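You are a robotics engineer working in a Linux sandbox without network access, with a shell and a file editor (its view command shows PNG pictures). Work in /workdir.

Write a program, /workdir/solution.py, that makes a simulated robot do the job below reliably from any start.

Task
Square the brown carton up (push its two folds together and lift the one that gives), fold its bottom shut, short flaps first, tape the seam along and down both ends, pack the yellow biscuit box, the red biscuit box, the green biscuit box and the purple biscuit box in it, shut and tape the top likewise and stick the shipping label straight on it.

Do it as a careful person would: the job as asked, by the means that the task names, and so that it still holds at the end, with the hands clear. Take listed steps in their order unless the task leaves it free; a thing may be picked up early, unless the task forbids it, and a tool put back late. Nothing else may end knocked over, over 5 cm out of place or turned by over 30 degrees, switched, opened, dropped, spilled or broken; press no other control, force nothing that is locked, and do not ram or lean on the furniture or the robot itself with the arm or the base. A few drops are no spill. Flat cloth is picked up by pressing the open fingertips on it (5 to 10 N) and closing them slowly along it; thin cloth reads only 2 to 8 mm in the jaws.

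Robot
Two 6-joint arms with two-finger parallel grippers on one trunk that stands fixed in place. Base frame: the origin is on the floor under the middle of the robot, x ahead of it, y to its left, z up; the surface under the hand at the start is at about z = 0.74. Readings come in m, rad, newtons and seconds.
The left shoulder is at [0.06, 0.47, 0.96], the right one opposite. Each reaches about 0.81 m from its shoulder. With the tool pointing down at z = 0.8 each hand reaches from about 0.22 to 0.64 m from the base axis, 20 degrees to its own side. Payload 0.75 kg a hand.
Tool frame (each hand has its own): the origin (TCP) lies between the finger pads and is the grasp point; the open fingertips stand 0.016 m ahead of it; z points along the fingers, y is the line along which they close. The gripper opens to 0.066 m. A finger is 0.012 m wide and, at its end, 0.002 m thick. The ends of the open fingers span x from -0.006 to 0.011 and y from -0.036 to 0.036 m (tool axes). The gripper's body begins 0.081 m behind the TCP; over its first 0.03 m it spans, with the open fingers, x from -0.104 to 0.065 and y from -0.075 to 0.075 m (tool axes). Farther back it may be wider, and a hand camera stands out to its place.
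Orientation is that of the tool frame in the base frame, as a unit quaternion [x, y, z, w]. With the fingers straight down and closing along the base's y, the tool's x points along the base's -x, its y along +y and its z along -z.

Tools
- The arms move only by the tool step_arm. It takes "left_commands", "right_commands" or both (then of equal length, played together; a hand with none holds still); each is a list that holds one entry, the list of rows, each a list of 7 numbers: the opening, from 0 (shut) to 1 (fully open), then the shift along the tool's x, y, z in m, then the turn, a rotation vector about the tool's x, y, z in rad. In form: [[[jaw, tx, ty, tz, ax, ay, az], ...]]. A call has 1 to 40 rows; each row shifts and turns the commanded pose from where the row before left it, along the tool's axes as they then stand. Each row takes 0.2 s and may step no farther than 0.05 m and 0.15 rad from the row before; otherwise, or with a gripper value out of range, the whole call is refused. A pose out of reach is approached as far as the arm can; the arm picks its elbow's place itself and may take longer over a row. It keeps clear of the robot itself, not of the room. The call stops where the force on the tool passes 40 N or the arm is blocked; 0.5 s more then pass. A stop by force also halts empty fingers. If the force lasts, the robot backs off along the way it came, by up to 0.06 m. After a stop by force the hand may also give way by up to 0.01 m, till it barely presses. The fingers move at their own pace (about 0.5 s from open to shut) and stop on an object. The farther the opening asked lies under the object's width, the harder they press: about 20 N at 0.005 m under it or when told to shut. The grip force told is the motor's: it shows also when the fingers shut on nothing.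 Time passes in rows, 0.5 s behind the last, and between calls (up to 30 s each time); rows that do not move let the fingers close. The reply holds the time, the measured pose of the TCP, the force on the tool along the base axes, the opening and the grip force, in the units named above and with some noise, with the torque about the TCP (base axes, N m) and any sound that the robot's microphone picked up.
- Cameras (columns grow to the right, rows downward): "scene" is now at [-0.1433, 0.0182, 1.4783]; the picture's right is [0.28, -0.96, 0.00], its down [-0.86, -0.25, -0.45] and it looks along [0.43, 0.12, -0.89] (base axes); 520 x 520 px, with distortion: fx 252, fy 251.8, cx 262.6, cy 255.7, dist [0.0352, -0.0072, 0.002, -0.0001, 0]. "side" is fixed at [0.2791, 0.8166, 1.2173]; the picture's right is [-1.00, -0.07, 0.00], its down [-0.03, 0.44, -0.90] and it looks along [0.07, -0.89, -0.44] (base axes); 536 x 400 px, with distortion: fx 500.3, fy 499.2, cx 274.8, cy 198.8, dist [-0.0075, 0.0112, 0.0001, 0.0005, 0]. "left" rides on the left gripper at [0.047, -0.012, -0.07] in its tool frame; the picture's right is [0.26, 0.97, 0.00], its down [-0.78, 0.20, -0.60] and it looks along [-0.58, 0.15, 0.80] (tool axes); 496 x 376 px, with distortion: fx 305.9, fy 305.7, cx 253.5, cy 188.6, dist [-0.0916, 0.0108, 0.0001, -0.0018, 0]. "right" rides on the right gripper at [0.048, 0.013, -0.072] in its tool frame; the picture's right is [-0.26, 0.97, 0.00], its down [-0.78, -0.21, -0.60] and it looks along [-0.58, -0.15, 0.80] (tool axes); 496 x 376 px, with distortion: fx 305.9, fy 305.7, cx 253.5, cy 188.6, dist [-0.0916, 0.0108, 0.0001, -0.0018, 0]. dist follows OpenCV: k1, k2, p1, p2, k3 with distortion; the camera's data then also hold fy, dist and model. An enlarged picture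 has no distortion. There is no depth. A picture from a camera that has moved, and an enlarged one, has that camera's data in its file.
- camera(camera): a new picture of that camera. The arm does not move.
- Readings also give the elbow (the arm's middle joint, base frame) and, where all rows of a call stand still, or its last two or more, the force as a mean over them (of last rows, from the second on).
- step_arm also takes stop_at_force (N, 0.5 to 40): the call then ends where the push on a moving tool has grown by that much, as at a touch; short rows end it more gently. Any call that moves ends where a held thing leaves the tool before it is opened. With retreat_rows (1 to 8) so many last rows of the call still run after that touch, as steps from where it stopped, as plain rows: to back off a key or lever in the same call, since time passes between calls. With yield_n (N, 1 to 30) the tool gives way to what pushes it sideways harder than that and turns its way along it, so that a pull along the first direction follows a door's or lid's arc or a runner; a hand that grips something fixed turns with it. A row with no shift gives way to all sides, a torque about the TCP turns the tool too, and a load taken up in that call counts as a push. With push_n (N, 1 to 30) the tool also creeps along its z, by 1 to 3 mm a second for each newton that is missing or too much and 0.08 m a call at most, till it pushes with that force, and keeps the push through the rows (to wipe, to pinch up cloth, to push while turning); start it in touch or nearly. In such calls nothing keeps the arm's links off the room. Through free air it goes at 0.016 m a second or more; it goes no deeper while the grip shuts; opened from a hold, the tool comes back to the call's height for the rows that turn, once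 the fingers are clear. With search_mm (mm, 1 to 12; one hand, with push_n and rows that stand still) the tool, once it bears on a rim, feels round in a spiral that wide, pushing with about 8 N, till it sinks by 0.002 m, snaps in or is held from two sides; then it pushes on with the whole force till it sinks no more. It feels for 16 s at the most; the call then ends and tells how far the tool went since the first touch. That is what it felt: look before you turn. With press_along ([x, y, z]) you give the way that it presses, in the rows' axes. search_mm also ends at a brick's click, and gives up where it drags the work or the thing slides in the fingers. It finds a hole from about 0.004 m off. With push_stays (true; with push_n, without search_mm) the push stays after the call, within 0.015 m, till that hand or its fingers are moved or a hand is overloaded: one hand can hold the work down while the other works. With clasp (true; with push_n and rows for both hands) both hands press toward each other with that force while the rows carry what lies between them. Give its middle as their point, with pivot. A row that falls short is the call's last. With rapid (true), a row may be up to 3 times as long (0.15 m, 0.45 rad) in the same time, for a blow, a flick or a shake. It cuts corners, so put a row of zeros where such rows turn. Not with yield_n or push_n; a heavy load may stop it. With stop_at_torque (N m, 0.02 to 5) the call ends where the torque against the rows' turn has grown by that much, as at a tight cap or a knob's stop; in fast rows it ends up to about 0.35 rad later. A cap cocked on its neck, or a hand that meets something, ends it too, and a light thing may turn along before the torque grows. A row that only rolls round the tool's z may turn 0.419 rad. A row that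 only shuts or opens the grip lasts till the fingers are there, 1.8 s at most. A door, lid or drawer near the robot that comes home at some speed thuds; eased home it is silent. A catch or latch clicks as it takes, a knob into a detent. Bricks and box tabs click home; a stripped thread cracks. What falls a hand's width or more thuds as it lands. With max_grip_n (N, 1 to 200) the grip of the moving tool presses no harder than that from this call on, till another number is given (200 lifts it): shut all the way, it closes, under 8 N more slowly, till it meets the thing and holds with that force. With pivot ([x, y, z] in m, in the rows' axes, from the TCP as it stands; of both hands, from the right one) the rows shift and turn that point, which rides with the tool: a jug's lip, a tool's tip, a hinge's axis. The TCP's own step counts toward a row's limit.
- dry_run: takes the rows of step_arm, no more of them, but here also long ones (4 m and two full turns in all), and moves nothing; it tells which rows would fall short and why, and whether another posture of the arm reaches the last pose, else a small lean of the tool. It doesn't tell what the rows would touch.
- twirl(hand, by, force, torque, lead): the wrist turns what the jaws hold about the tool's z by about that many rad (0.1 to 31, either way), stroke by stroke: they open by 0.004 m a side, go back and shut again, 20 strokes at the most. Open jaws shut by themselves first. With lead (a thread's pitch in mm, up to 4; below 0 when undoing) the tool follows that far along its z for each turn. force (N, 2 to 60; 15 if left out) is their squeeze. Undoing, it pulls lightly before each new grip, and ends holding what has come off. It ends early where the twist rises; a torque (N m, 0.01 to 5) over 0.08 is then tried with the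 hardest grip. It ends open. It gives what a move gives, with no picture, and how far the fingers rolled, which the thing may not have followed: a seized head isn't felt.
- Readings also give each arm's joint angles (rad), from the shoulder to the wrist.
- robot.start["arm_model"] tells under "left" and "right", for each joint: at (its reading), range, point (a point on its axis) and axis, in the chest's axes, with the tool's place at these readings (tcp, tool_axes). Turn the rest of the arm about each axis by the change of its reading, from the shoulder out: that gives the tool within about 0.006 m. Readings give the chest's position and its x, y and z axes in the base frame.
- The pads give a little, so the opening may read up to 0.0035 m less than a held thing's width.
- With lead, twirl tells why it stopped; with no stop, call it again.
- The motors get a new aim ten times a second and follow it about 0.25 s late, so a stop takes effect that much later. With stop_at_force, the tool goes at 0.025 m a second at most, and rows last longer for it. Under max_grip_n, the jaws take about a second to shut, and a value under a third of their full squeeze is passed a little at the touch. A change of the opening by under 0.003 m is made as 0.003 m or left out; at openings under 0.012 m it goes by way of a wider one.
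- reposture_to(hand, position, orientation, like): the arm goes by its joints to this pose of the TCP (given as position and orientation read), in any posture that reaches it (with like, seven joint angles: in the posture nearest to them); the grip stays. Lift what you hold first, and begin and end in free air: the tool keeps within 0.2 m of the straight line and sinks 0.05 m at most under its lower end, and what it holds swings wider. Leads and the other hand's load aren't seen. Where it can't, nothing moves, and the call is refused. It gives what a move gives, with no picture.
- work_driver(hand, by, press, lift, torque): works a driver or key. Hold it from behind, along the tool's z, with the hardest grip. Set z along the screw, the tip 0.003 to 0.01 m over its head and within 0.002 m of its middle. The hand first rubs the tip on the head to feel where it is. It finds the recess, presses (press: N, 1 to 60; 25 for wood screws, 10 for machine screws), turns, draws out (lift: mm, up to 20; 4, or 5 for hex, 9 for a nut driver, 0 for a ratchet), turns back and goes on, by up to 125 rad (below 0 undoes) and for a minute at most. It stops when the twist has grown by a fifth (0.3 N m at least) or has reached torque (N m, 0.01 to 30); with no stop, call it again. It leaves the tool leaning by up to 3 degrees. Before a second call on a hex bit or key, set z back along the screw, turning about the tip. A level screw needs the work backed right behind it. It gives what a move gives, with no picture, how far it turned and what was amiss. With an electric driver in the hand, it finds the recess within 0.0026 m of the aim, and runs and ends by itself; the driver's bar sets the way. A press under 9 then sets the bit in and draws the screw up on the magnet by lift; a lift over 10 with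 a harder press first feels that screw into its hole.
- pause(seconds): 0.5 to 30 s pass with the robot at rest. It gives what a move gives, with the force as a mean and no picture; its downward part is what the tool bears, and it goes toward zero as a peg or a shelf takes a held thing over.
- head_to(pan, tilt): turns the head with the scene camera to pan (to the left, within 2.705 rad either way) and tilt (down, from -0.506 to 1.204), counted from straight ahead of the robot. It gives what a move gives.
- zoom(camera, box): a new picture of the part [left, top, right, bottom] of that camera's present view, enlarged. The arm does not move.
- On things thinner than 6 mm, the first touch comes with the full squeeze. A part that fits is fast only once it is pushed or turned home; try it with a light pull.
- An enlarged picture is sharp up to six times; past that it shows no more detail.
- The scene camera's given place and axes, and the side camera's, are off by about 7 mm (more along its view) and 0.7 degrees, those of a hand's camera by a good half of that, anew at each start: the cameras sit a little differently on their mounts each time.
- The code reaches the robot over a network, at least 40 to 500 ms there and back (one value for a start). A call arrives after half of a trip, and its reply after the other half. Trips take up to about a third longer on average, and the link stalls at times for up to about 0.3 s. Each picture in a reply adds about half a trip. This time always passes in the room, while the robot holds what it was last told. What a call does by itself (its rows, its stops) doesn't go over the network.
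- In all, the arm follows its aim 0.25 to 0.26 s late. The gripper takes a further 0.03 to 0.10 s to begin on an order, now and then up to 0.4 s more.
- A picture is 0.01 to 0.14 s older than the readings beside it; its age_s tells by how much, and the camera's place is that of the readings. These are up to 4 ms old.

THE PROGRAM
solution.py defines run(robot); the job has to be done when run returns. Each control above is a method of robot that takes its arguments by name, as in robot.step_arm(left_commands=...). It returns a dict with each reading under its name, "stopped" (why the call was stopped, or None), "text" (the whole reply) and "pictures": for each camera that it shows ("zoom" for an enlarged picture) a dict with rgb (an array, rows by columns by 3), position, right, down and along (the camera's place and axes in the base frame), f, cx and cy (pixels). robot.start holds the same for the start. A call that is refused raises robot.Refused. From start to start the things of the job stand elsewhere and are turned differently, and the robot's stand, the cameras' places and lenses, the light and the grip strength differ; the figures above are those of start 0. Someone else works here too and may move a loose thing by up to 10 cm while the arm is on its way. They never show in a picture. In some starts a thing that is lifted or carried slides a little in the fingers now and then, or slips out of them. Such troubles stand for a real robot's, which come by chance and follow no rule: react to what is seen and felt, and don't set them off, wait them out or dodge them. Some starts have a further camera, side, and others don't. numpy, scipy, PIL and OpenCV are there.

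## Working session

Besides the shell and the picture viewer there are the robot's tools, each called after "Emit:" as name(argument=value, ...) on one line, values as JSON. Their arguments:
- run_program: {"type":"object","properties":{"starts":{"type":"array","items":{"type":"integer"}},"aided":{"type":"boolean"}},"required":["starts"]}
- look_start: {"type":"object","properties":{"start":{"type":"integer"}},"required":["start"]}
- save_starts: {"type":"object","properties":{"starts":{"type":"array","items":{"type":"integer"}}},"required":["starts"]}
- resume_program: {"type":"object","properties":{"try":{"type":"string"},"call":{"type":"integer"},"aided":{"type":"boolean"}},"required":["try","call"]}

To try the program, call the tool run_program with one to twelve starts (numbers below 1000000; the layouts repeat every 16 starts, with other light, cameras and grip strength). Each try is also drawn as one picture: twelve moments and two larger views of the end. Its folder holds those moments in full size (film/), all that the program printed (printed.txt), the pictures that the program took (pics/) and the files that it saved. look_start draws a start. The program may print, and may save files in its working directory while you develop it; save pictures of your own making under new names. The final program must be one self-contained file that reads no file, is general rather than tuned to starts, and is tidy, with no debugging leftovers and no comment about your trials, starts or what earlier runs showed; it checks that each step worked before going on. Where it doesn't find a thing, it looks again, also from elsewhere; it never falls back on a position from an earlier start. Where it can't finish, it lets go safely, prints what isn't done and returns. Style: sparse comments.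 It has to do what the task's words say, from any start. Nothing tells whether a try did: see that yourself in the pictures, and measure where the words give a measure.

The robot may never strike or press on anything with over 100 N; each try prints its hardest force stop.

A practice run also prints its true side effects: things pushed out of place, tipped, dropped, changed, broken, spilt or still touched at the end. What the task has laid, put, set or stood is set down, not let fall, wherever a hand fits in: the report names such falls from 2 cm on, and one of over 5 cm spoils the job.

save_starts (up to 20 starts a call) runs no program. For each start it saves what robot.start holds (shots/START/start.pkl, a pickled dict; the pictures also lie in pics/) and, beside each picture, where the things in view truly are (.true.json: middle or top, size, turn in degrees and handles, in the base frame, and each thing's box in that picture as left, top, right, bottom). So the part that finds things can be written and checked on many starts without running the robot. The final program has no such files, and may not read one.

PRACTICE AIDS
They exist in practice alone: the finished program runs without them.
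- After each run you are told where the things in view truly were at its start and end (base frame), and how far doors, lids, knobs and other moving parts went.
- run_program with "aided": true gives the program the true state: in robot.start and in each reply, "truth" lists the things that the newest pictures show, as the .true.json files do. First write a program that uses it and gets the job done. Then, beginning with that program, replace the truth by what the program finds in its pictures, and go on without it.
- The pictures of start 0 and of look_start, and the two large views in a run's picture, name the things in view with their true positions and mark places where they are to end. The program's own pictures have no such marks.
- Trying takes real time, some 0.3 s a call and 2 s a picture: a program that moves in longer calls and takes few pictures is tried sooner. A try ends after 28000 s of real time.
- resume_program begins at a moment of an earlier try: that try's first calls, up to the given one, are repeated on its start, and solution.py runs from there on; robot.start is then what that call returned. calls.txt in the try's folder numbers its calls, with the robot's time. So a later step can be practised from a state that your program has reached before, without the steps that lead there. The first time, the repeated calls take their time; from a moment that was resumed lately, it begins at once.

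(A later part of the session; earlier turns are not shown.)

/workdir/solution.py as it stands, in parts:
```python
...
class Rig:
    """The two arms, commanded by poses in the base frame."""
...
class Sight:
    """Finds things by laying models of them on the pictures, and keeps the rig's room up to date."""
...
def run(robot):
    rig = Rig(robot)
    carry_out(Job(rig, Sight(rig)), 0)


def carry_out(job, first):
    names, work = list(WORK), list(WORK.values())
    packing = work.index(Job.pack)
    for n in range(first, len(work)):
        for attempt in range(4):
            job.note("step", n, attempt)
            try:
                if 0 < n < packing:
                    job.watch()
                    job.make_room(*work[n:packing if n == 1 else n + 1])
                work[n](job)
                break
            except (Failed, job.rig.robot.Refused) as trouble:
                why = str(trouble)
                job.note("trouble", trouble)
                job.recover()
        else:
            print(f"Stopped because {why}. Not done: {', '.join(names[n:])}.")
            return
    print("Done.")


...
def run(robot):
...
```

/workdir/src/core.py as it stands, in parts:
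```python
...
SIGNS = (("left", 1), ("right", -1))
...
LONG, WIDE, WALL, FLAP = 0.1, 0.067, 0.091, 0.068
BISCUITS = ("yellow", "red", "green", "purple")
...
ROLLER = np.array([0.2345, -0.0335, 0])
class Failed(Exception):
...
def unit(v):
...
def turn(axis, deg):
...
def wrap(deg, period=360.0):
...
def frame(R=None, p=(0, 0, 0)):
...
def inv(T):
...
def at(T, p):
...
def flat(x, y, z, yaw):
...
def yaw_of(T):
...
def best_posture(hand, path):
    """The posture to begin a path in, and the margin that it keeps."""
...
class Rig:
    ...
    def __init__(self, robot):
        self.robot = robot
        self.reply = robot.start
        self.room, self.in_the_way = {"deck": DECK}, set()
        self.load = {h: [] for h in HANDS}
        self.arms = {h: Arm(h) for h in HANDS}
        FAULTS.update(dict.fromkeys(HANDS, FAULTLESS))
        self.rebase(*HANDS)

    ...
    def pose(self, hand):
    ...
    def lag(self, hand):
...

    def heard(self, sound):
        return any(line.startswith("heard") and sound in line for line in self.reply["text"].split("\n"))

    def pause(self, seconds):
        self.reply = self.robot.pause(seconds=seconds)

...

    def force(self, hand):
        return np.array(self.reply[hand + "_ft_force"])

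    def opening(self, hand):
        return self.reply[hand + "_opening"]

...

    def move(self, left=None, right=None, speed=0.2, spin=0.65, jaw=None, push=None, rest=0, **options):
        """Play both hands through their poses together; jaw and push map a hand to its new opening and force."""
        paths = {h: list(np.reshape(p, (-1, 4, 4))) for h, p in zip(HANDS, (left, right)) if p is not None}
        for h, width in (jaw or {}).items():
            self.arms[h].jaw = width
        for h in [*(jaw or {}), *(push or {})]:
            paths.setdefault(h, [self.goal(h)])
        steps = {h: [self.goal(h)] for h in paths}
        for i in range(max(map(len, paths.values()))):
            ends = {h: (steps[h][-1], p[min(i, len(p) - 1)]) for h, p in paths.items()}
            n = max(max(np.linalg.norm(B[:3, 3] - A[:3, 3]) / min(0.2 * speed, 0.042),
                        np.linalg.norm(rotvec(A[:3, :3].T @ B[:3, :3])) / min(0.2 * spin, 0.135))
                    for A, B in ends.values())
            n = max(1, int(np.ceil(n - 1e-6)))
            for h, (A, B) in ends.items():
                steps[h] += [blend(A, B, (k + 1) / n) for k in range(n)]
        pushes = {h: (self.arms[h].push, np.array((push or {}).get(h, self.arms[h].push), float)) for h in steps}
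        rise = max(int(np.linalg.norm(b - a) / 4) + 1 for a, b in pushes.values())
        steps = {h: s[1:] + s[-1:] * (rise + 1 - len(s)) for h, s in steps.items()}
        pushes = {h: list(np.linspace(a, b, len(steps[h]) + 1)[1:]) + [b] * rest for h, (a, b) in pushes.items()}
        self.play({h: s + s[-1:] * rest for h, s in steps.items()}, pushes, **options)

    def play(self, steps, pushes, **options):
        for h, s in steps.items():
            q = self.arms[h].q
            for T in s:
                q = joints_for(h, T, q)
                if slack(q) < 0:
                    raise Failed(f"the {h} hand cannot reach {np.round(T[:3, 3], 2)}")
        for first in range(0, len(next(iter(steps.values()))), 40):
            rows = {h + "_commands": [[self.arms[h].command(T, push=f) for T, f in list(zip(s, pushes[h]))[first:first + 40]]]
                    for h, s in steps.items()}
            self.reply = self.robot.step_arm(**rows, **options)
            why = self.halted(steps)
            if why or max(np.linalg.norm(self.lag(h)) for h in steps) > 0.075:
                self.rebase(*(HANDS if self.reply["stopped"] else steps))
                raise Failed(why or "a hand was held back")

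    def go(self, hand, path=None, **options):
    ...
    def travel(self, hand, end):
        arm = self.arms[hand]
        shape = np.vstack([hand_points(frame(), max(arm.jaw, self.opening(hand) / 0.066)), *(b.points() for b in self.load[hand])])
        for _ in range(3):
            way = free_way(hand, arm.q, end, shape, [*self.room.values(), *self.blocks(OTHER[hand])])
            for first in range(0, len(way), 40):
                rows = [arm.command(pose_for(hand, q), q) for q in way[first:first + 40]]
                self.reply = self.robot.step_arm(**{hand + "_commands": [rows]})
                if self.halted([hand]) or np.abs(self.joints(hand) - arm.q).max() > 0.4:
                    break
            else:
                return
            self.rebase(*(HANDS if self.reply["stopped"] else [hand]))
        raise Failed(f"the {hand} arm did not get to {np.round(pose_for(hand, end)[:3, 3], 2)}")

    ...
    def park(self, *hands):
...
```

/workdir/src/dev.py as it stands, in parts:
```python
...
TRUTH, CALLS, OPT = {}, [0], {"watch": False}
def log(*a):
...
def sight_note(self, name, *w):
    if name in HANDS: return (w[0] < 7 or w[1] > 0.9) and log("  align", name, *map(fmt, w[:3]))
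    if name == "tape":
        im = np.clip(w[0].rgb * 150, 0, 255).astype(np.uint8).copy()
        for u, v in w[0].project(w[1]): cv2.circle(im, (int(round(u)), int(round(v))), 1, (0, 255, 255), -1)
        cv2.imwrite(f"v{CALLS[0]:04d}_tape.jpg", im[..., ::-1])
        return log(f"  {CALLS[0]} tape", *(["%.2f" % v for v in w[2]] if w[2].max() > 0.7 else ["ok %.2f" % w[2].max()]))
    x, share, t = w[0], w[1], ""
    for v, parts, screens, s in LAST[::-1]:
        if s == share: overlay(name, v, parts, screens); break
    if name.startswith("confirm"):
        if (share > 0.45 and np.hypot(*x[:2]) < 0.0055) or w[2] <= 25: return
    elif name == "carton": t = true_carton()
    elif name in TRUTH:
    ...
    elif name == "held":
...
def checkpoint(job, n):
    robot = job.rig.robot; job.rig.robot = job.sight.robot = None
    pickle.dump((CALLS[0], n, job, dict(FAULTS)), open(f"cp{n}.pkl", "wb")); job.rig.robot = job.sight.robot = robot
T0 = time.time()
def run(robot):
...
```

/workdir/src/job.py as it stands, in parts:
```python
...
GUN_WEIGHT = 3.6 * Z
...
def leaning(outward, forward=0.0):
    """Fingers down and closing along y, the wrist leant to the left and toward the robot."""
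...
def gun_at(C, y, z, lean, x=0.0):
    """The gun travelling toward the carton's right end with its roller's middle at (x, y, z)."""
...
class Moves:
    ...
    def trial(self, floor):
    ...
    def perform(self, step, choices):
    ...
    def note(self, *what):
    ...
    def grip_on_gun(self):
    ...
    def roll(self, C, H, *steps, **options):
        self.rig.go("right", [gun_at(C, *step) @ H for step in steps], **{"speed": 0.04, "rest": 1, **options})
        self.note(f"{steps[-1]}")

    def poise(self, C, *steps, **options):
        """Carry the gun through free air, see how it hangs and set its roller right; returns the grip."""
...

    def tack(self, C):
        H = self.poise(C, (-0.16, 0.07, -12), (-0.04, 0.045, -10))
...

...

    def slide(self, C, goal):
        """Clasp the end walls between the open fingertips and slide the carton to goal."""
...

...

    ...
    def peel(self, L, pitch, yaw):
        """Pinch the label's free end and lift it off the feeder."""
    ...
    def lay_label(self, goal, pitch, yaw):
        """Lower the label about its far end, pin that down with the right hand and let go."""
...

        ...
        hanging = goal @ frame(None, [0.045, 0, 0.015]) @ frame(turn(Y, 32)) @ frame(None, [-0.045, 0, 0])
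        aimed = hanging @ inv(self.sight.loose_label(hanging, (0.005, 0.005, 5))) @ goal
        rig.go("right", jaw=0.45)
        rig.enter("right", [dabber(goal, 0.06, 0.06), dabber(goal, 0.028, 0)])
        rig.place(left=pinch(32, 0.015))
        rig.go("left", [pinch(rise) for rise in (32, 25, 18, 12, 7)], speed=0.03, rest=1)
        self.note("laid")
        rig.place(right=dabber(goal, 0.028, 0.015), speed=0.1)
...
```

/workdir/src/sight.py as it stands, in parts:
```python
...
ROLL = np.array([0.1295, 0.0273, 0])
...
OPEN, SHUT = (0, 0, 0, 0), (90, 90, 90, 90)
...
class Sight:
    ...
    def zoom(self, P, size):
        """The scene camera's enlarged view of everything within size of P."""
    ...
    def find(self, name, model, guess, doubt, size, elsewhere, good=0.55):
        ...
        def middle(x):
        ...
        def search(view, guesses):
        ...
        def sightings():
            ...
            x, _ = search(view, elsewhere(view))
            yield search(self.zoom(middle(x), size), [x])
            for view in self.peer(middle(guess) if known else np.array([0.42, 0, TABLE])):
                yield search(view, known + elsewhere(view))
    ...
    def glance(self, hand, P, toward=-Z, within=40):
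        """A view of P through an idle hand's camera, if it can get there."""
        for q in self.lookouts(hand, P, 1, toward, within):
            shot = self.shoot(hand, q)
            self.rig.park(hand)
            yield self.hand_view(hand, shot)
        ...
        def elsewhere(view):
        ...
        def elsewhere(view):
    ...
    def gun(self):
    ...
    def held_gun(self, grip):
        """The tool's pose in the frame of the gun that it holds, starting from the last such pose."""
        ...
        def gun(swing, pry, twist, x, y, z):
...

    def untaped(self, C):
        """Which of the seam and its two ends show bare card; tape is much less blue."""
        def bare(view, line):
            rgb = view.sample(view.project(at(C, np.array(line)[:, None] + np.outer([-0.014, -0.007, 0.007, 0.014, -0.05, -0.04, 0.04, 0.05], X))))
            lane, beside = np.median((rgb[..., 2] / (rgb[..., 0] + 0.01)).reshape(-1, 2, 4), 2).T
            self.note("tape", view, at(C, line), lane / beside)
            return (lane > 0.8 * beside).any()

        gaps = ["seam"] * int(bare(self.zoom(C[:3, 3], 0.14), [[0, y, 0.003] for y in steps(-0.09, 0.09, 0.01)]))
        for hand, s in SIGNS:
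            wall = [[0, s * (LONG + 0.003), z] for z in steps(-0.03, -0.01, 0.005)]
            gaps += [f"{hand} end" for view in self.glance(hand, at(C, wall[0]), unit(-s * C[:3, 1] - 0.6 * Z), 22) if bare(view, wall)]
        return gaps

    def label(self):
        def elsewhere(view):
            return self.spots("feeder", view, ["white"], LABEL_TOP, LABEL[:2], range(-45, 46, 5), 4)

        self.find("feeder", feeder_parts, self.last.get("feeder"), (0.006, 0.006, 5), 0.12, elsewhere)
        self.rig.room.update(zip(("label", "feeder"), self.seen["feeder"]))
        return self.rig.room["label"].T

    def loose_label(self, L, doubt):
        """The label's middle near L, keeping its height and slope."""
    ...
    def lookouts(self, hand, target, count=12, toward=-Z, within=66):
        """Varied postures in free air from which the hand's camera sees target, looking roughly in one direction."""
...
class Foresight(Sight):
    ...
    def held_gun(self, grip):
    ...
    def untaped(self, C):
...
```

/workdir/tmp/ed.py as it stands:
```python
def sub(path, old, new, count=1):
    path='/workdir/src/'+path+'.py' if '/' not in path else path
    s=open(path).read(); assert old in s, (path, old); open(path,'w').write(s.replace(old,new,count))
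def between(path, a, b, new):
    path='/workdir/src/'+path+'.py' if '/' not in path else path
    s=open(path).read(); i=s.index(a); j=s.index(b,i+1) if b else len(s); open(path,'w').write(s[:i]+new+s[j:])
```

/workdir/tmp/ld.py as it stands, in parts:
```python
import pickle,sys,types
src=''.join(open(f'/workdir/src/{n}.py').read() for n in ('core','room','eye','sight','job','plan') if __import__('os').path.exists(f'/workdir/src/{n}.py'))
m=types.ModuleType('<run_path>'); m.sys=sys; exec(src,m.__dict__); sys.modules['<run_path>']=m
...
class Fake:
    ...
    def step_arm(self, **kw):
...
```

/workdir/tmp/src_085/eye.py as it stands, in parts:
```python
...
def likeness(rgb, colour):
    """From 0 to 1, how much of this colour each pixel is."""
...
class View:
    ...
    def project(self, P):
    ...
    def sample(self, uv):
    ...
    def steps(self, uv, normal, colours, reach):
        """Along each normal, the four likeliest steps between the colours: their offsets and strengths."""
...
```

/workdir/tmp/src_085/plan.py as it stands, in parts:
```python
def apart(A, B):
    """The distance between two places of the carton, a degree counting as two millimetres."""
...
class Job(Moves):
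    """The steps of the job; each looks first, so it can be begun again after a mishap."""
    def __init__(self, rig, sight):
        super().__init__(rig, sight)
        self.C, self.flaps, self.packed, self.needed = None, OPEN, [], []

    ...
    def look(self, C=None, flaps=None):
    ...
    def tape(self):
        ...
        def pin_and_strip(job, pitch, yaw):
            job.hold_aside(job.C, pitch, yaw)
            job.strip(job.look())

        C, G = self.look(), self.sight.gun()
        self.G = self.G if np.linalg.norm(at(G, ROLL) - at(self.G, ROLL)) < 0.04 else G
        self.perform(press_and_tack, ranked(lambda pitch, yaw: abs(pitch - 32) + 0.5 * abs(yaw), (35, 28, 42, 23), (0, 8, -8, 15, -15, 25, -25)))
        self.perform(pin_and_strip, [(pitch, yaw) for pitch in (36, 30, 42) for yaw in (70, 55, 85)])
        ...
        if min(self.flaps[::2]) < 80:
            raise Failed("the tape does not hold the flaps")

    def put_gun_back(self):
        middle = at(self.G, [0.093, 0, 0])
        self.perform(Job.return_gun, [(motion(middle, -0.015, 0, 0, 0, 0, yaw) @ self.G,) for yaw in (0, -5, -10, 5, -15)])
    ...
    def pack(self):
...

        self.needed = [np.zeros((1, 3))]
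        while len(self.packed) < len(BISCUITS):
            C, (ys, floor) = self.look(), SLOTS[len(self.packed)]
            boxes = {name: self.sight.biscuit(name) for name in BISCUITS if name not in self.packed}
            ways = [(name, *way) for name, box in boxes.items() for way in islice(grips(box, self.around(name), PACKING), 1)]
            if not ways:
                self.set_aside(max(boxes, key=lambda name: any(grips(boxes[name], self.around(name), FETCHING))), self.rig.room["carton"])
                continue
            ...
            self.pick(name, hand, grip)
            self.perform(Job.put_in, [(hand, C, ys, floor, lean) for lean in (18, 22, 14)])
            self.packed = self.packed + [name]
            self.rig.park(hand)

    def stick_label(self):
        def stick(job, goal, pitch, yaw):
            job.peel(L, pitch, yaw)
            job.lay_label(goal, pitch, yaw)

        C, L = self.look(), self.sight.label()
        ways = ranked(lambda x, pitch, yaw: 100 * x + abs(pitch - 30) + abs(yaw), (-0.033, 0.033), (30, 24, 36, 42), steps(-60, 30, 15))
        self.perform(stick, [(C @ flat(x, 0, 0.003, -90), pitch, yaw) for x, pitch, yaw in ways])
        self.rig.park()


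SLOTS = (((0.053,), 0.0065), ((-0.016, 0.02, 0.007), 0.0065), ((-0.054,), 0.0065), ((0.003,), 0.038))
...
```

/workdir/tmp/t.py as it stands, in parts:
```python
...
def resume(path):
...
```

View /workdir/tmp/m.png

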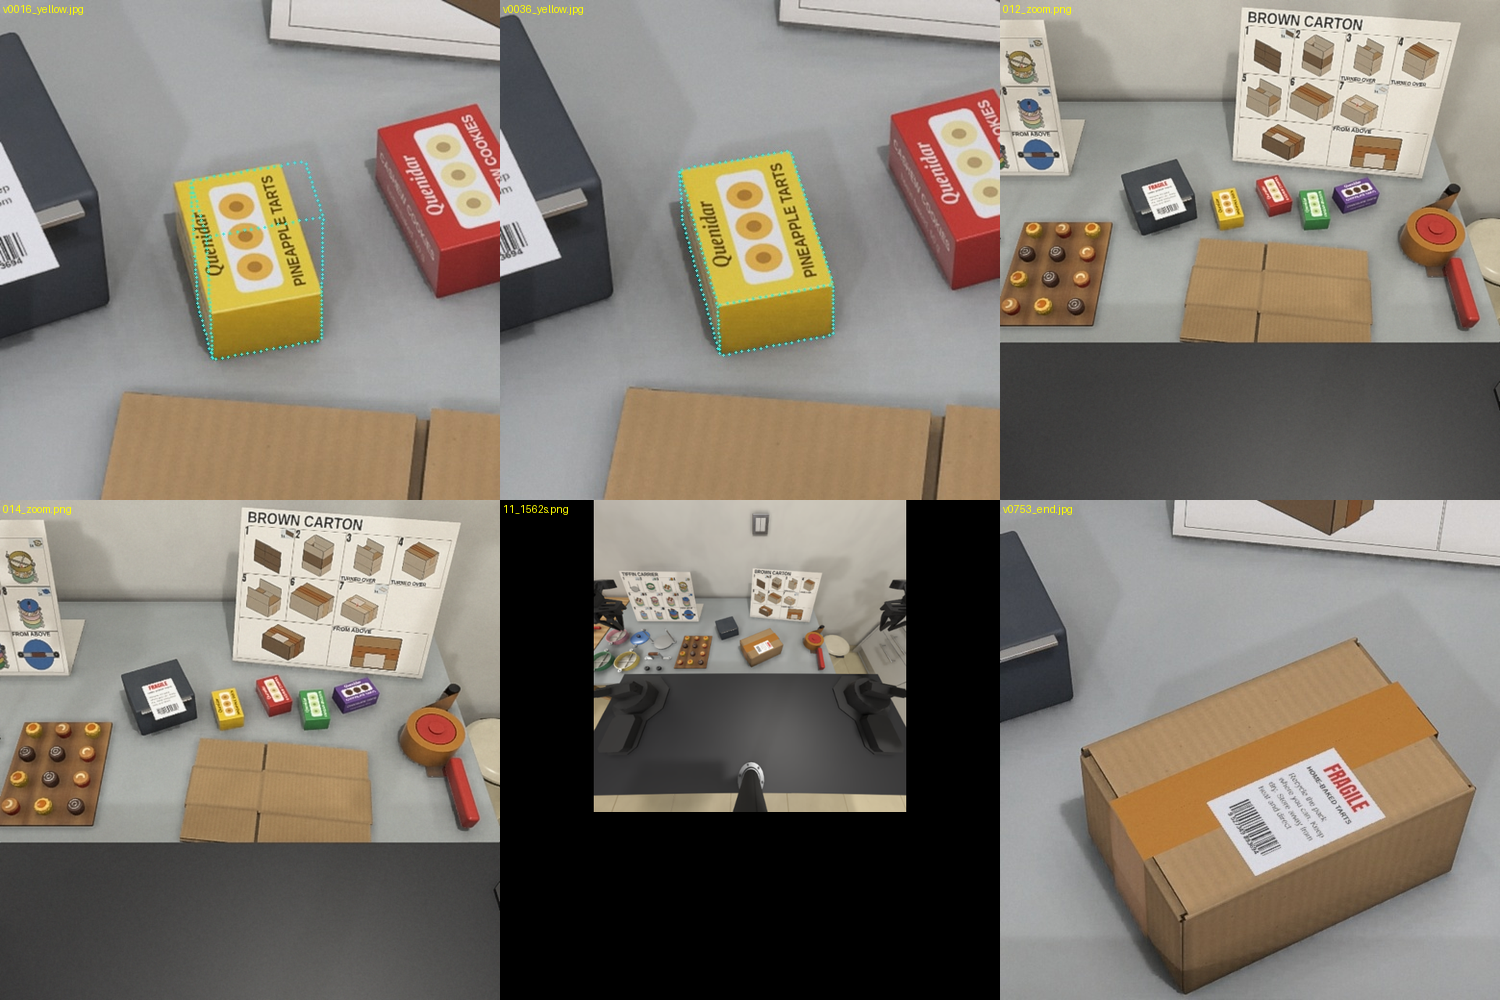

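```bash
cd /workdir && cat > tmp/e1.py <<'EOF'
exec(open('/workdir/tmp/ed.py').read())
between('core', '    def heard(self, sound):', '    def pause(', '''    def step(self, **commands):
        self.reply = self.robot.step_arm(**commands)
        self.sounds += "".join(line for line in self.reply["text"].split("\\n") if line.startswith("heard"))

    def listen(self):
        """What has been heard since the last time."""
        sounds, self.sounds = self.sounds, ""
        return sounds

''')
sub('core', 'self.reply = robot.start\n', 'self.reply, self.sounds = robot.start, ""\n')
sub('core', 'self.reply = self.robot.step_arm(**rows, **options)', 'self.step(**rows)')
sub('core', 'self.reply = self.robot.step_arm(**{hand + "_commands": [rows]})', 'self.step(**{hand + "_commands": [rows]})')
sub('core', 'push=None, rest=0, **options):', 'push=None, rest=0):')
sub('core', 'pushes, **options)\n\n    def play(self, steps, pushes, **options):', 'pushes)\n\n    def play(self, steps, pushes):')
between('core', '    def force(self, hand):', '    def opening(', '')
sub('room', 'def play(self, steps, pushes, **options):', 'def play(self, steps, pushes):')
sub('room', '    def pause(self, seconds):', '    def listen(self):\n        return "rip"\n\n    def pause(self, seconds):')
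between('job', '    def tack(self, C):', '    def slide(', '''    def roll_to(self, C, H, y, z, lean, x, height):
        """Roll along an end wall from where the pressed roller is seen to be until it is at this height."""
        seen = at(inv(C) @ self.rig.pose("right") @ inv(self.sight.held_gun(H)), ROLLER)[2]
        z += height - np.clip(seen, z - 0.022, z + 0.006)
        self.roll(C, H, (y, z, lean, x))
        return z

    def tack(self, C):
        H = self.poise(C, (-0.16, 0.07, -12), (-0.04, 0.045, -10))
        self.roll(C, H, (-0.025, 0.03, -10), (-0.025, 0.016, -8, 0.002))
        self.roll(C, H, (-0.025, 0.012, -8, 0.002), push=-4 * Z)
        self.roll(C, H, (-0.085, 0.012, -8, 0.004))
        self.roll(C, H, (-0.085, 0.03, -10), push=GUN_WEIGHT)
        self.roll(C, H, (-0.15, 0.09, -20), speed=0.08)

    def strip(self, C):
        """Lay one strip up the left end, along the seam and down the right end, and cut it; returns whether it ran unbroken."""
        rig, along, heard = self.rig, C[:3, 1], []
        self.grip = self.grip_on_gun()
        self.poise(C, (0, 0.07, -20), (0.145, 0.05, -20))
        H = self.poise(C, (0.145, 0, -15), (0.135, -0.034, -8, 0.004), speed=0.06)
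        self.roll(C, H, *[(y, -0.034, lean, 0.004) for y, lean in ((0.1, -4), (0.08, 0), (0.06, 3))])
        rig.listen()
        z = self.roll_to(C, H, 0.06, -0.034, 3, 0.005, -0.008)
        heard.append(rig.listen())
        H = self.poise(C, (0.115, z, -6), (0.12, 0.03, -8), (0.1, 0.035, -8), speed=0.05)
        self.roll(C, H, (0.088, 0.028, -6, 0.002), (0.088, 0.012, -4, 0.002), push=-6 * Z)
        self.roll(C, H, (-0.09, 0.012, -10, 0.005))
        self.roll(C, H, (-0.095, 0.028, -15), push=GUN_WEIGHT)
        heard.append(rig.listen())
        self.poise(C, (-0.115, 0.04, -40), (-0.13, 0.035, -60), (-0.135, 0.03, -80))
        H = self.poise(C, (-0.13, -0.006, -80, -0.003), speed=0.06)
        y = -0.115
        for _ in range(4):
            rig.move(right=gun_at(C, y, -0.006, -80, -0.003) @ H, push={"right": GUN_WEIGHT + 6 * along, "left": -22 * Z - 4 * along}, speed=0.04, rest=1)
            self.note(f"bear {y:.3f}")
            ahead = -rig.lag("right") @ along
            if ahead < 0.003:
                break
            y += ahead
        z = self.roll_to(C, H, y, -0.006, -80, -0.005, -0.034)
        heard.append(rig.listen())
        rig.move(right=gun_at(C, y - 0.025, z + 0.002, -80) @ H, push={"right": GUN_WEIGHT, "left": -22 * Z}, speed=0.04)
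        self.roll(C, H, (-0.2, 0.03, -55), speed=0.08)
        self.roll(C, H, (-0.17, 0.09, -25), speed=0.1)
        return all("rip" in sounds and "snap" not in sounds for sounds in heard)

''')
sub('job', 'self.note(f"{steps[-1]}")', 'self.note(f"{np.round(steps[-1], 3)}")')
sub('plan', '''            job.strip(job.look())

        C, G = self.look(), self.sight.gun()
        self.G = self.G if np.linalg.norm(at(G, ROLL) - at(self.G, ROLL)) < 0.04 else G
''', '''            for _ in range(3):
                if job.strip(job.look()):
                    break

        left_at = self.sight.seen.get("gun")
        C, G = self.look(), self.sight.gun()
        if left_at and apart(left_at[0].T, G) > 0.03:
            self.G = G
''')
sub('plan', '''            raise Failed("the tape does not hold the flaps")
''', '''            raise Failed("the tape does not hold the flaps")
        for place in self.sight.untaped(self.C):
            raise Failed(f"the {place} is not taped")
''')
sub('sight', '''            yield search(self.zoom(middle(x), size), [x])
''', '''            view = self.zoom(middle(x), size)
            yield search(view, [x])
            yield search(view, elsewhere(view))
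''')
sub('sight', '''        for q in self.lookouts(hand, P, 1, toward, within):
            shot''', '''        for q in self.lookouts(hand, P, 1, toward, within):
            self.rig.go(hand, jaw=1.0)
            shot''')
between('sight', '    def untaped(self, C):', '    def label(self):', '''    def untaped(self, C):
        """Which of the seam and its two ends show bare card; tape is much less blue."""
        def bare(view, line):
            rgb = view.sample(view.project(at(C, np.array(line)[:, None] + np.outer([-0.014, -0.007, 0.007, 0.014, -0.05, -0.04, 0.04, 0.05], X))))
            blue = rgb[..., 2] / (rgb[..., 0] + 0.01)
            lane = np.median(blue[:, :4], 1) / np.percentile(blue[:, 4:], 30)
            self.note("tape", view, at(C, line), lane)
            return ((lane > 0.88) & (lane < 1.25)).any()

        gaps = ["seam"] * int(bare(self.zoom(C[:3, 3], 0.14), [[0, y, 0.003] for y in steps(-0.09, 0.09, 0.01)]))
        for hand, s in SIGNS:
            wall = [[0, s * (LONG + 0.003), z] for z in steps(-0.03, -0.01, 0.005)]
            gaps += [f"{hand} end" for view in self.glance(hand, at(C, wall[0]), unit(-s * C[:3, 1] - 0.6 * Z), 22) if bare(view, wall)]
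        return gaps

    def contents(self, C):
        """The boxes whose colour shows through the carton's opening."""
        view = self.zoom(C[:3, 3], 0.14)
        rgb = view.sample(view.project(at(C, [[[x, y, 0] for x in steps(-0.06, 0.06, 0.004)] for y in steps(-0.095, 0.095, 0.004)])))
        self.note("contents", [round(likeness(rgb, name).sum()) for name in BISCUITS])
        return {name for name in BISCUITS if likeness(rgb, name).sum() > 35}

''')
between('plan', '        self.needed = [np.zeros((1, 3))]\n        while', '            boxes = {name', '''        self.needed = [np.zeros((1, 3))]
        for _ in range(3 * len(BISCUITS)):
            C = self.look()
            self.packed = self.packed | self.sight.contents(C)
            if len(self.packed) == len(BISCUITS):
                return
''')
sub('plan', '''            self.perform(Job.put_in, [(hand, C, ys, floor, lean) for lean in (18, 22, 14)])
            self.packed = self.packed + [name]
            self.rig.park(hand)
''', '''            self.perform(Job.put_in, [(hand, C, *SLOTS[len(self.packed)], lean) for lean in (18, 22, 14)])
            self.rig.park(hand)
        raise Failed("the boxes do not stay in the carton")
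''')
sub('plan', 'None, OPEN, [], []', 'None, OPEN, set(), []')
sub('plan', '''            job.peel(L, pitch, yaw)
            job.lay_label(goal, pitch, yaw)
''', '''            job.peel(L, pitch, yaw)
            job.lay_label(goal, pitch, yaw)
            return goal
''')
sub('plan', '''        self.perform(stick, [(C @ flat(x, 0, 0.003, -90), pitch, yaw) for x, pitch, yaw in ways])
        self.rig.park()
''', '''        goal = self.perform(stick, [(C @ flat(x, 0, 0.003, -90), pitch, yaw) for x, pitch, yaw in ways])
        self.rig.park()
        if abs(wrap(yaw_of(self.sight.loose_label(goal, (0.008, 0.008, 8))) - yaw_of(self.look()) + 90)) > 8:
            print("Not done: the label is stuck on crookedly.")
''')
sub('job', '''        aimed = hanging @ inv(self.sight.loose_label(hanging, (0.005, 0.005, 5))) @ goal
''', '''        try:
            aimed = hanging @ inv(self.sight.loose_label(hanging, (0.005, 0.005, 5))) @ goal
        except Failed:
            if self.sight.on_feeder():
                raise
''')
sub('sight', '''    def loose_label(''', '''    def on_feeder(self):
        L = self.seen["feeder"][0].T
        view = self.zoom(L[:3, 3], 0.12)
        return likeness(view.sample(view.project(at(L, [[[x, y, 0] for x in steps(0, 0.04, 0.004)] for y in steps(-0.025, 0.025, 0.005)]))), "white").mean() > 0.3

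    def loose_label(''')
sub('dev', '''    if name == "tape":''', '''    if name == "contents": return log(f"  {CALLS[0]} contents", w[0])
    if name == "tape":''')
sub('dev', '"%.2f" % v for v in w[2]] if w[2].max() > 0.7', '"%.2f" % v for v in w[2]] if w[2].max() > 0.75')
sub('dev', 'job.rig.robot = job.sight.robot = robot\n        else', 'job.rig.robot = job.sight.robot = robot; job.rig.sounds = ""; job.packed = set(job.packed)\n        else')
EOF
python3 tmp/e1.py && sed -n '/^class View/,/def outline/p' src/eye.py | grep -n -A8 "def sample" ; cat > tmp/a.py <<'EOF'
exec(open('tmp/t.py').read())
j=resume('085_start3/cp9.pkl')
for x in (0.3,0.34,0.38):
  print(x,[ '%.2f'%best_posture('right',[frame(turn(Z,yaw)@leaning(0,a),[x,y,1.13]) for a in (25,88,41)])[0] for y in (-0.43,-0.38,-0.33,-0.28) for yaw in (25,40)])
t=j.trial(-0.6); t.tape(); print(t.rig.rating)
EOF
python3 tmp/a.py
```

```text
30:    def sample(self, uv):
31-        return cv2.remap(self.rgb, uv.astype(np.float32), None, cv2.INTER_LINEAR, borderMode=cv2.BORDER_REPLICATE)
32-
33-    def cast(self, blocks, uv):
34-        """For each pixel the first block met (-1 for none), its depth and its normal."""
35-        rays = self.rays(uv)
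36-        depth, normal = map(np.array, zip(*(b.hit(self.eye, rays) for b in blocks)))
37-        first = depth.argmin(0), np.arange(len(rays))
38-        return np.where(np.isfinite(depth[first]), first[0], -1), np.minimum(depth[first], 9), normal[first]
0.3 ['0.38', '0.43', '0.04', '0.39', '-1.00', '0.20', '0.22', '-1.00']
0.34 ['0.33', '0.42', '0.02', '0.37', '-1.00', '0.23', '-1.00', '-1.00']
0.38 ['0.29', '0.40', '0.05', '0.35', '-1.00', '0.23', '-1.00', '-1.00']
1.0
```

```bash
cd /workdir && cat > F <<'EOF'
#!/usr/bin/env python3
# ./F : build the clean program
import re, ast, subprocess
s = "".join(open(f"/workdir/src/{n}.py").read() for n in "core room eye sight job plan".split())
s = re.sub(r"    def note\(self, \*what\):\n        pass\n\n", "", s)
s = re.sub(r"^ *(if [^\n]*: )?(self|job)\.note\([^\n]*\n", "", s, flags=re.M)
s = s.replace('''    rig = Rig(robot)
    carry_out(Job(rig, Sight(rig)), 0)


def carry_out(job, first):
''', '''    rig = Rig(robot)
    job = Job(rig, Sight(rig))
''').replace("range(first, len(work))", "range(len(work))").replace("for attempt in range(", "for _ in range(")
assert ".note(" not in s and "carry_out" not in s
ast.parse(s); open("/workdir/solution.py", "w").write(s)
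print(len(s.split("\n")), "lines", subprocess.run("python3 -m pyflakes /workdir/solution.py", shell=True, capture_output=True, text=True).stdout)
EOF
chmod +x F && ./F && cat > S <<'EOF'
#!/bin/bash
# ./S RUN : short summary of a run's logs
cd /workdir; for d in $(ls -d runs/$1_start* | sort -t t -k3 -n); do echo "== ${d#*_start}: $(tail -1 $d/printed.txt | cut -c1-90) | $(grep '^##' $d/log.txt | tail -1 | cut -c4-90)"; grep "^!!\|  aside\|snap, rip\|tape [0-9]" $d/log.txt | cut -c1-${W:-170} | head -${N:-8}; done
EOF
chmod +x S; ./B 'watch=True, tries=3'
```

```text
2035 lines 
```

Emit:
run_program(starts=[0,1,2,4,5,6,8,10,11,13,14,15], aided=true)

```text
start 0: the program ran to its end; ended at 536 s after 230 calls; force stops 3, the hardest at 54 N; side effects: none; picture: runs/087_start0/film.png
truly, at the start (base frame, m): brown carton middle [0.251, 0.016, 0.742], turned -102.0 degrees; yellow biscuit box middle [0.527, 0.162, 0.756], turned 110.0 degrees; brown carton inside top [0.212, 0.024, 0.811], turned -102.0 degrees; red biscuit box middle [0.4, 0.151, 0.756], turned 57.0 degrees; green biscuit box middle [0.523, 0.033, 0.756], turned -115.0 degrees; purple biscuit box middle [0.419, -0.078, 0.756], turned 0.0 degrees; shipping label middle [0.362, 0.313, 0.815], turned -91.0 degrees; label feeder middle [0.4, 0.312, 0.777], turned -91.0 degrees; brown carton back top flap middle [0.302, -0.133, 0.75], turned to 0.0 degrees (shut 90.0, open 0.0); brown carton back wall middle [0.224, -0.116, 0.75], turned to 178.0 degrees (shut 90.0, open 0.0); brown carton front top flap middle [0.33, 0.0, 0.742], turned to 0.0 degrees (shut 90.0, open 0.0); brown carton left top flap middle [0.332, 0.032, 0.748], turned to 0.0 degrees (shut 90.0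, open 0.0); brown carton left wall middle [0.258, 0.048, 0.748], turned to 2.0 degrees (shut 90.0, open 0.0); cashew cookie middle [0.349, 0.437, 0.759], turned 51.0 degrees; cashew cookie middle [0.291, 0.437, 0.759], turned 4.0 degrees; baked pineapple tart middle [0.407, 0.437, 0.759], turned -43.0 degrees
truly, at the end (base frame, m): brown carton middle [0.314, 0.106, 0.742], turned -90.0 degrees; yellow biscuit box middle [0.527, 0.162, 0.756], turned 110.0 degrees; brown carton inside top [0.274, 0.106, 0.811], turned -90.0 degrees; red biscuit box middle [0.505, 0.25, 0.756], turned -180.0 degrees; green biscuit box middle [0.523, 0.033, 0.756], turned -115.0 degrees; purple biscuit box middle [0.5, -0.059, 0.756], turned 1.0 degrees; shipping label middle [0.362, 0.313, 0.815], turned -91.0 degrees; chocolate tart middle [0.291, 0.495, 0.759], turned -43.0 degrees; baked pineapple tart middle [0.233, 0.495, 0.759], turned 4.0 degrees; baked pineapple tart middle [0.291, 0.553, 0.759], turned 51.0 degrees; cashew cookie middle [0.233, 0.553, 0.759], turned -90.0 degrees; cashew cookie middle [0.291, 0.437, 0.759], turned 4.0 degrees; chocolate tart middle [0.233, 0.437, 0.759], turned -90.0 degrees; chocolate tart middle [0.349, 0.495, 0.759], turned 51.0 degrees; chocolate tart middle [0.349, 0.553, 0.759], turned 4.0 degrees; cashew cookie middle [0.349, 0.437, 0.759], turned 51.0 degrees
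truly, parts that move: brown carton back top flap turns from 90 (shut) to 0 (open) degrees: 0 at the start, -0.3 to 0.3 on the way, -0.1 at the end; brown carton back wall turns from 90 (shut) to 0 (open) degrees: 178 at the start, 178 to 178 on the way, 178 at the end; brown carton front top flap turns from 90 (shut) to 0 (open) degrees: 0 at the start, 0 to 0.8 on the way, 0.5 at the end; brown carton left top flap turns from 90 (shut) to 0 (open) degrees: 0 at the start, -0.4 to 0.1 on the way, -0.1 at the end; brown carton left wall turns from 90 (shut) to 0 (open) degrees: 2 at the start, 2 to 2 on the way, 2 at the end; brown carton back bottom flap turns from 90 (shut) to 0 (open) degrees: 0 at the start, 0 to 0 on the way, 0 at the end; brown carton left bottom flap turns from 90 (shut) to 0 (open) degrees: 0 at the start, 0 to 0 on the way, 0 at the end; brown carton front bottom flap turns from 90 (shut) to 0 (open) degrees: 0 at the start, 0 to 0 on the way, -0 at the end

start 1: the program ran to its end; ended at 441 s after 202 calls; force stops 2, the hardest at 40 N; side effects: none; picture: runs/087_start1/film.png
truly, at the start (base frame, m): brown carton middle [0.295, -0.024, 0.742], turned -98.0 degrees; yellow biscuit box middle [0.493, 0.064, 0.756], turned -78.0 degrees; brown carton inside top [0.256, -0.019, 0.811], turned -98.0 degrees; red biscuit box middle [0.543, -0.03, 0.756], turned 8.0 degrees; green biscuit box middle [0.464, -0.177, 0.756], turned -4.0 degrees; purple biscuit box middle [0.566, -0.171, 0.756], turned 99.0 degrees; shipping label middle [0.4, 0.187, 0.815], turned -91.0 degrees; brown carton back wall middle [0.277, -0.158, 0.75], turned to 178.0 degrees (shut 90.0, open 0.0); brown carton back top flap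 middle [0.357, -0.169, 0.75], turned to 0.0 degrees (shut 90.0, open 0.0); brown carton back bottom flap middle [0.198, -0.147, 0.75], turned to 0.0 degrees (shut 90.0, open 0.0); brown carton front top flap middle [0.375, -0.035, 0.742], turned to 0.0 degrees (shut 90.0, open 0.0); brown carton left bottom flap middle [0.224, 0.018, 0.748], turned to 0.0 degrees (shut 90.0, open 0.0); brown carton left wall middle [0.3, 0.008, 0.748], turned to 2.0 degrees (shut 90.0, open 0.0); brown carton left top flap middle [0.375, -0.002, 0.748], turned to 0.0 degrees (shut 90.0, open 0.0); red tape gun middle [0.401, -0.329, 0.769], turned -2.0 degrees; label feeder middle [0.438, 0.187, 0.777], turned -91.0 degrees
truly, at the end (base frame, m): brown carton middle [0.314, -0.014, 0.742], turned -94.0 degrees; yellow biscuit box middle [0.493, 0.064, 0.756], turned -78.0 degrees; brown carton inside top [0.274, -0.011, 0.811], turned -94.0 degrees; red biscuit box middle [0.543, -0.03, 0.756], turned 8.0 degrees; green biscuit box middle [0.529, -0.1, 0.765], turned 0.0 degrees; purple biscuit box middle [0.566, -0.171, 0.756], turned 99.0 degrees; shipping label middle [0.4, 0.187, 0.815], turned -91.0 degrees; cashew cookie middle [0.283, 0.453, 0.759], turned -90.0 degrees; tiffin handle middle [0.32, 0.595, 0.769], turned -90.0 degrees; baked pineapple tart middle [0.341, 0.453, 0.759], turned 51.0 degrees; black thumb nut middle [0.25, 0.563, 0.749], turned -90.0 degrees; baked pineapple tart middle [0.283, 0.395, 0.759], turned 4.0 degrees; chocolate tart middle [0.341, 0.395, 0.759], turned -43.0 degrees; chocolate tart middle [0.399, 0.453, 0.759], turned 4.0 degrees; chocolate tart middle [0.283, 0.337, 0.759], turned -90.0 degrees; chocolate tart middle [0.399, 0.395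, 0.759], turned 51.0 degrees
truly, parts that move: brown carton back wall turns from 90 (shut) to 0 (open) degrees: 178 at the start, 178 to 178 on the way, 178 at the end; brown carton back top flap turns from 90 (shut) to 0 (open) degrees: 0 at the start, 0 to 0 on the way, 0 at the end; brown carton back bottom flap turns from 90 (shut) to 0 (open) degrees: 0 at the start, 0 to 0 on the way, 0 at the end; brown carton front top flap turns from 90 (shut) to 0 (open) degrees: 0 at the start, 0 to 0.1 on the way, 0.1 at the end; brown carton left bottom flap turns from 90 (shut) to 0 (open) degrees: 0 at the start, 0 to 0 on the way, 0 at the end; brown carton left wall turns from 90 (shut) to 0 (open) degrees: 2 at the start, 2 to 2 on the way, 2 at the end; brown carton left top flap turns from 90 (shut) to 0 (open) degrees: 0 at the start, 0 to 0 on the way, 0 at the end; brown carton front bottom flap turns from 90 (shut) to 0 (open) degrees: 0 at the start, 0 to 0.2 on the way, 0.1 at the end

start 2: the program ran to its end; ended at 969 s after 570 calls; force stops 0; side effects: parcel gun is still touched; picture: runs/087_start2/film.png
truly, at the start (base frame, m): brown carton middle [0.364, -0.065, 0.742], turned -101.0 degrees; yellow biscuit box middle [0.561, -0.026, 0.756], turned -134.0 degrees; brown carton inside top [0.325, -0.057, 0.811], turned -101.0 degrees; red biscuit box middle [0.371, 0.125, 0.756], turned -65.0 degrees; green biscuit box middle [0.526, -0.167, 0.756], turned -2.0 degrees; purple biscuit box middle [0.511, -0.259, 0.756], turned 1.0 degrees; shipping label middle [0.496, 0.124, 0.815], turned -85.0 degrees; brown carton left bottom flap middle [0.296, -0.018, 0.748], turned to 0.0 degrees (shut 90.0, open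 0.0); cashew cookie middle [0.341, 0.287, 0.759], turned 4.0 degrees; chocolate tart middle [0.283, 0.287, 0.759], turned -90.0 degrees; brown carton left wall middle [0.37, -0.033, 0.748], turned to 2.0 degrees (shut 90.0, open 0.0); cashew cookie middle [0.399, 0.287, 0.759], turned 51.0 degrees; label feeder middle [0.533, 0.127, 0.777], turned -85.0 degrees; brown carton back wall middle [0.338, -0.197, 0.75], turned to 178.0 degrees (shut 90.0, open 0.0); brown carton back bottom flap middle [0.259, -0.181, 0.75], turned to 0.0 degrees (shut 90.0, open 0.0); brown carton front bottom flap middle [0.285, -0.049, 0.742], turned to 0.0 degrees (shut 90.0, open 0.0)
truly, at the end (base frame, m): brown carton middle [0.266, -0.092, 0.854], turned -63.0 degrees; yellow biscuit box middle [0.561, -0.026, 0.756], turned -134.0 degrees; brown carton inside top [0.328, -0.06, 0.894], turned -63.0 degrees; red biscuit box middle [0.396, 0.17, 0.756], turned 180.0 degrees; green biscuit box middle [0.526, -0.167, 0.756], turned -2.0 degrees; purple biscuit box middle [0.511, -0.259, 0.756], turned 1.0 degrees; shipping label middle [0.496, 0.124, 0.815], turned -85.0 degrees; brown carton front bottom flap middle [0.297, -0.076, 0.899], turned to 90.3 degrees (shut 90.0, open 0.0); red tape gun middle [0.27, 0.094, 1.0], turned 52.0 degrees; brown carton back bottom flap middle [0.36, -0.046, 0.9], turned to 89.5 degrees (shut 90.0, open 0.0); brown carton left bottom flap middle [0.297, -0.001, 0.896], turned to 90.0 degrees (shut 90.0, open 0.0); brown carton right bottom flap middle [0.359, -0.121, 0.896], turned to 90.0 degrees (shut 90.0, open 0.0); brown carton back wall middle [0.39, -0.03, 0.854], turned to 90.8 degrees (shut 90.0, open 0.0); brown carton left wall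 middle [0.282, 0.029, 0.854], turned to 89.2 degrees (shut 90.0, open 0.0); brown carton right wall middle [0.375, -0.152, 0.854], turned to 89.2 degrees (shut 90.0, open 0.0); brown carton front top flap middle [0.266, -0.092, 0.774], turned to 0.4 degrees (shut 90.0, open 0.0)
truly, parts that move: brown carton left bottom flap turns from 90 (shut) to 0 (open) degrees: 0 at the start, -2 to 142 on the way, 90 at the end; brown carton left wall turns from 90 (shut) to 0 (open) degrees: 2 at the start, 2 to 135 on the way, 89.2 at the end; brown carton back wall turns from 90 (shut) to 0 (open) degrees: 178 at the start, 45 to 178 on the way, 90.8 at the end; brown carton back bottom flap turns from 90 (shut) to 0 (open) degrees: 0 at the start, -0.5 to 90.5 on the way, 89.5 at the end; brown carton front bottom flap turns from 90 (shut) to 0 (open) degrees: 0 at the start, -0.3 to 90.4 on the way, 90.3 at the end; brown carton right wall turns from 90 (shut) to 0 (open) degrees: 2 at the start, 2 to 135 on the way, 89.2 at the end; brown carton right bottom flap turns from 90 (shut) to 0 (open) degrees: -0 at the start, -1.1 to 141.3 on the way, 90 at the end; brown carton back top flap turns from 90 (shut) to 0 (open) degrees: 0 at the start, 0 to 1.5 on the way, 0.7 at the end

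start 4: the program ran to its end; ended at 1262 s after 570 calls; force stops 0; side effects: tiffin nut1 was pushed out of place; parcel pineapple was dropped, not set down; picture: runs/087_start4/film.png
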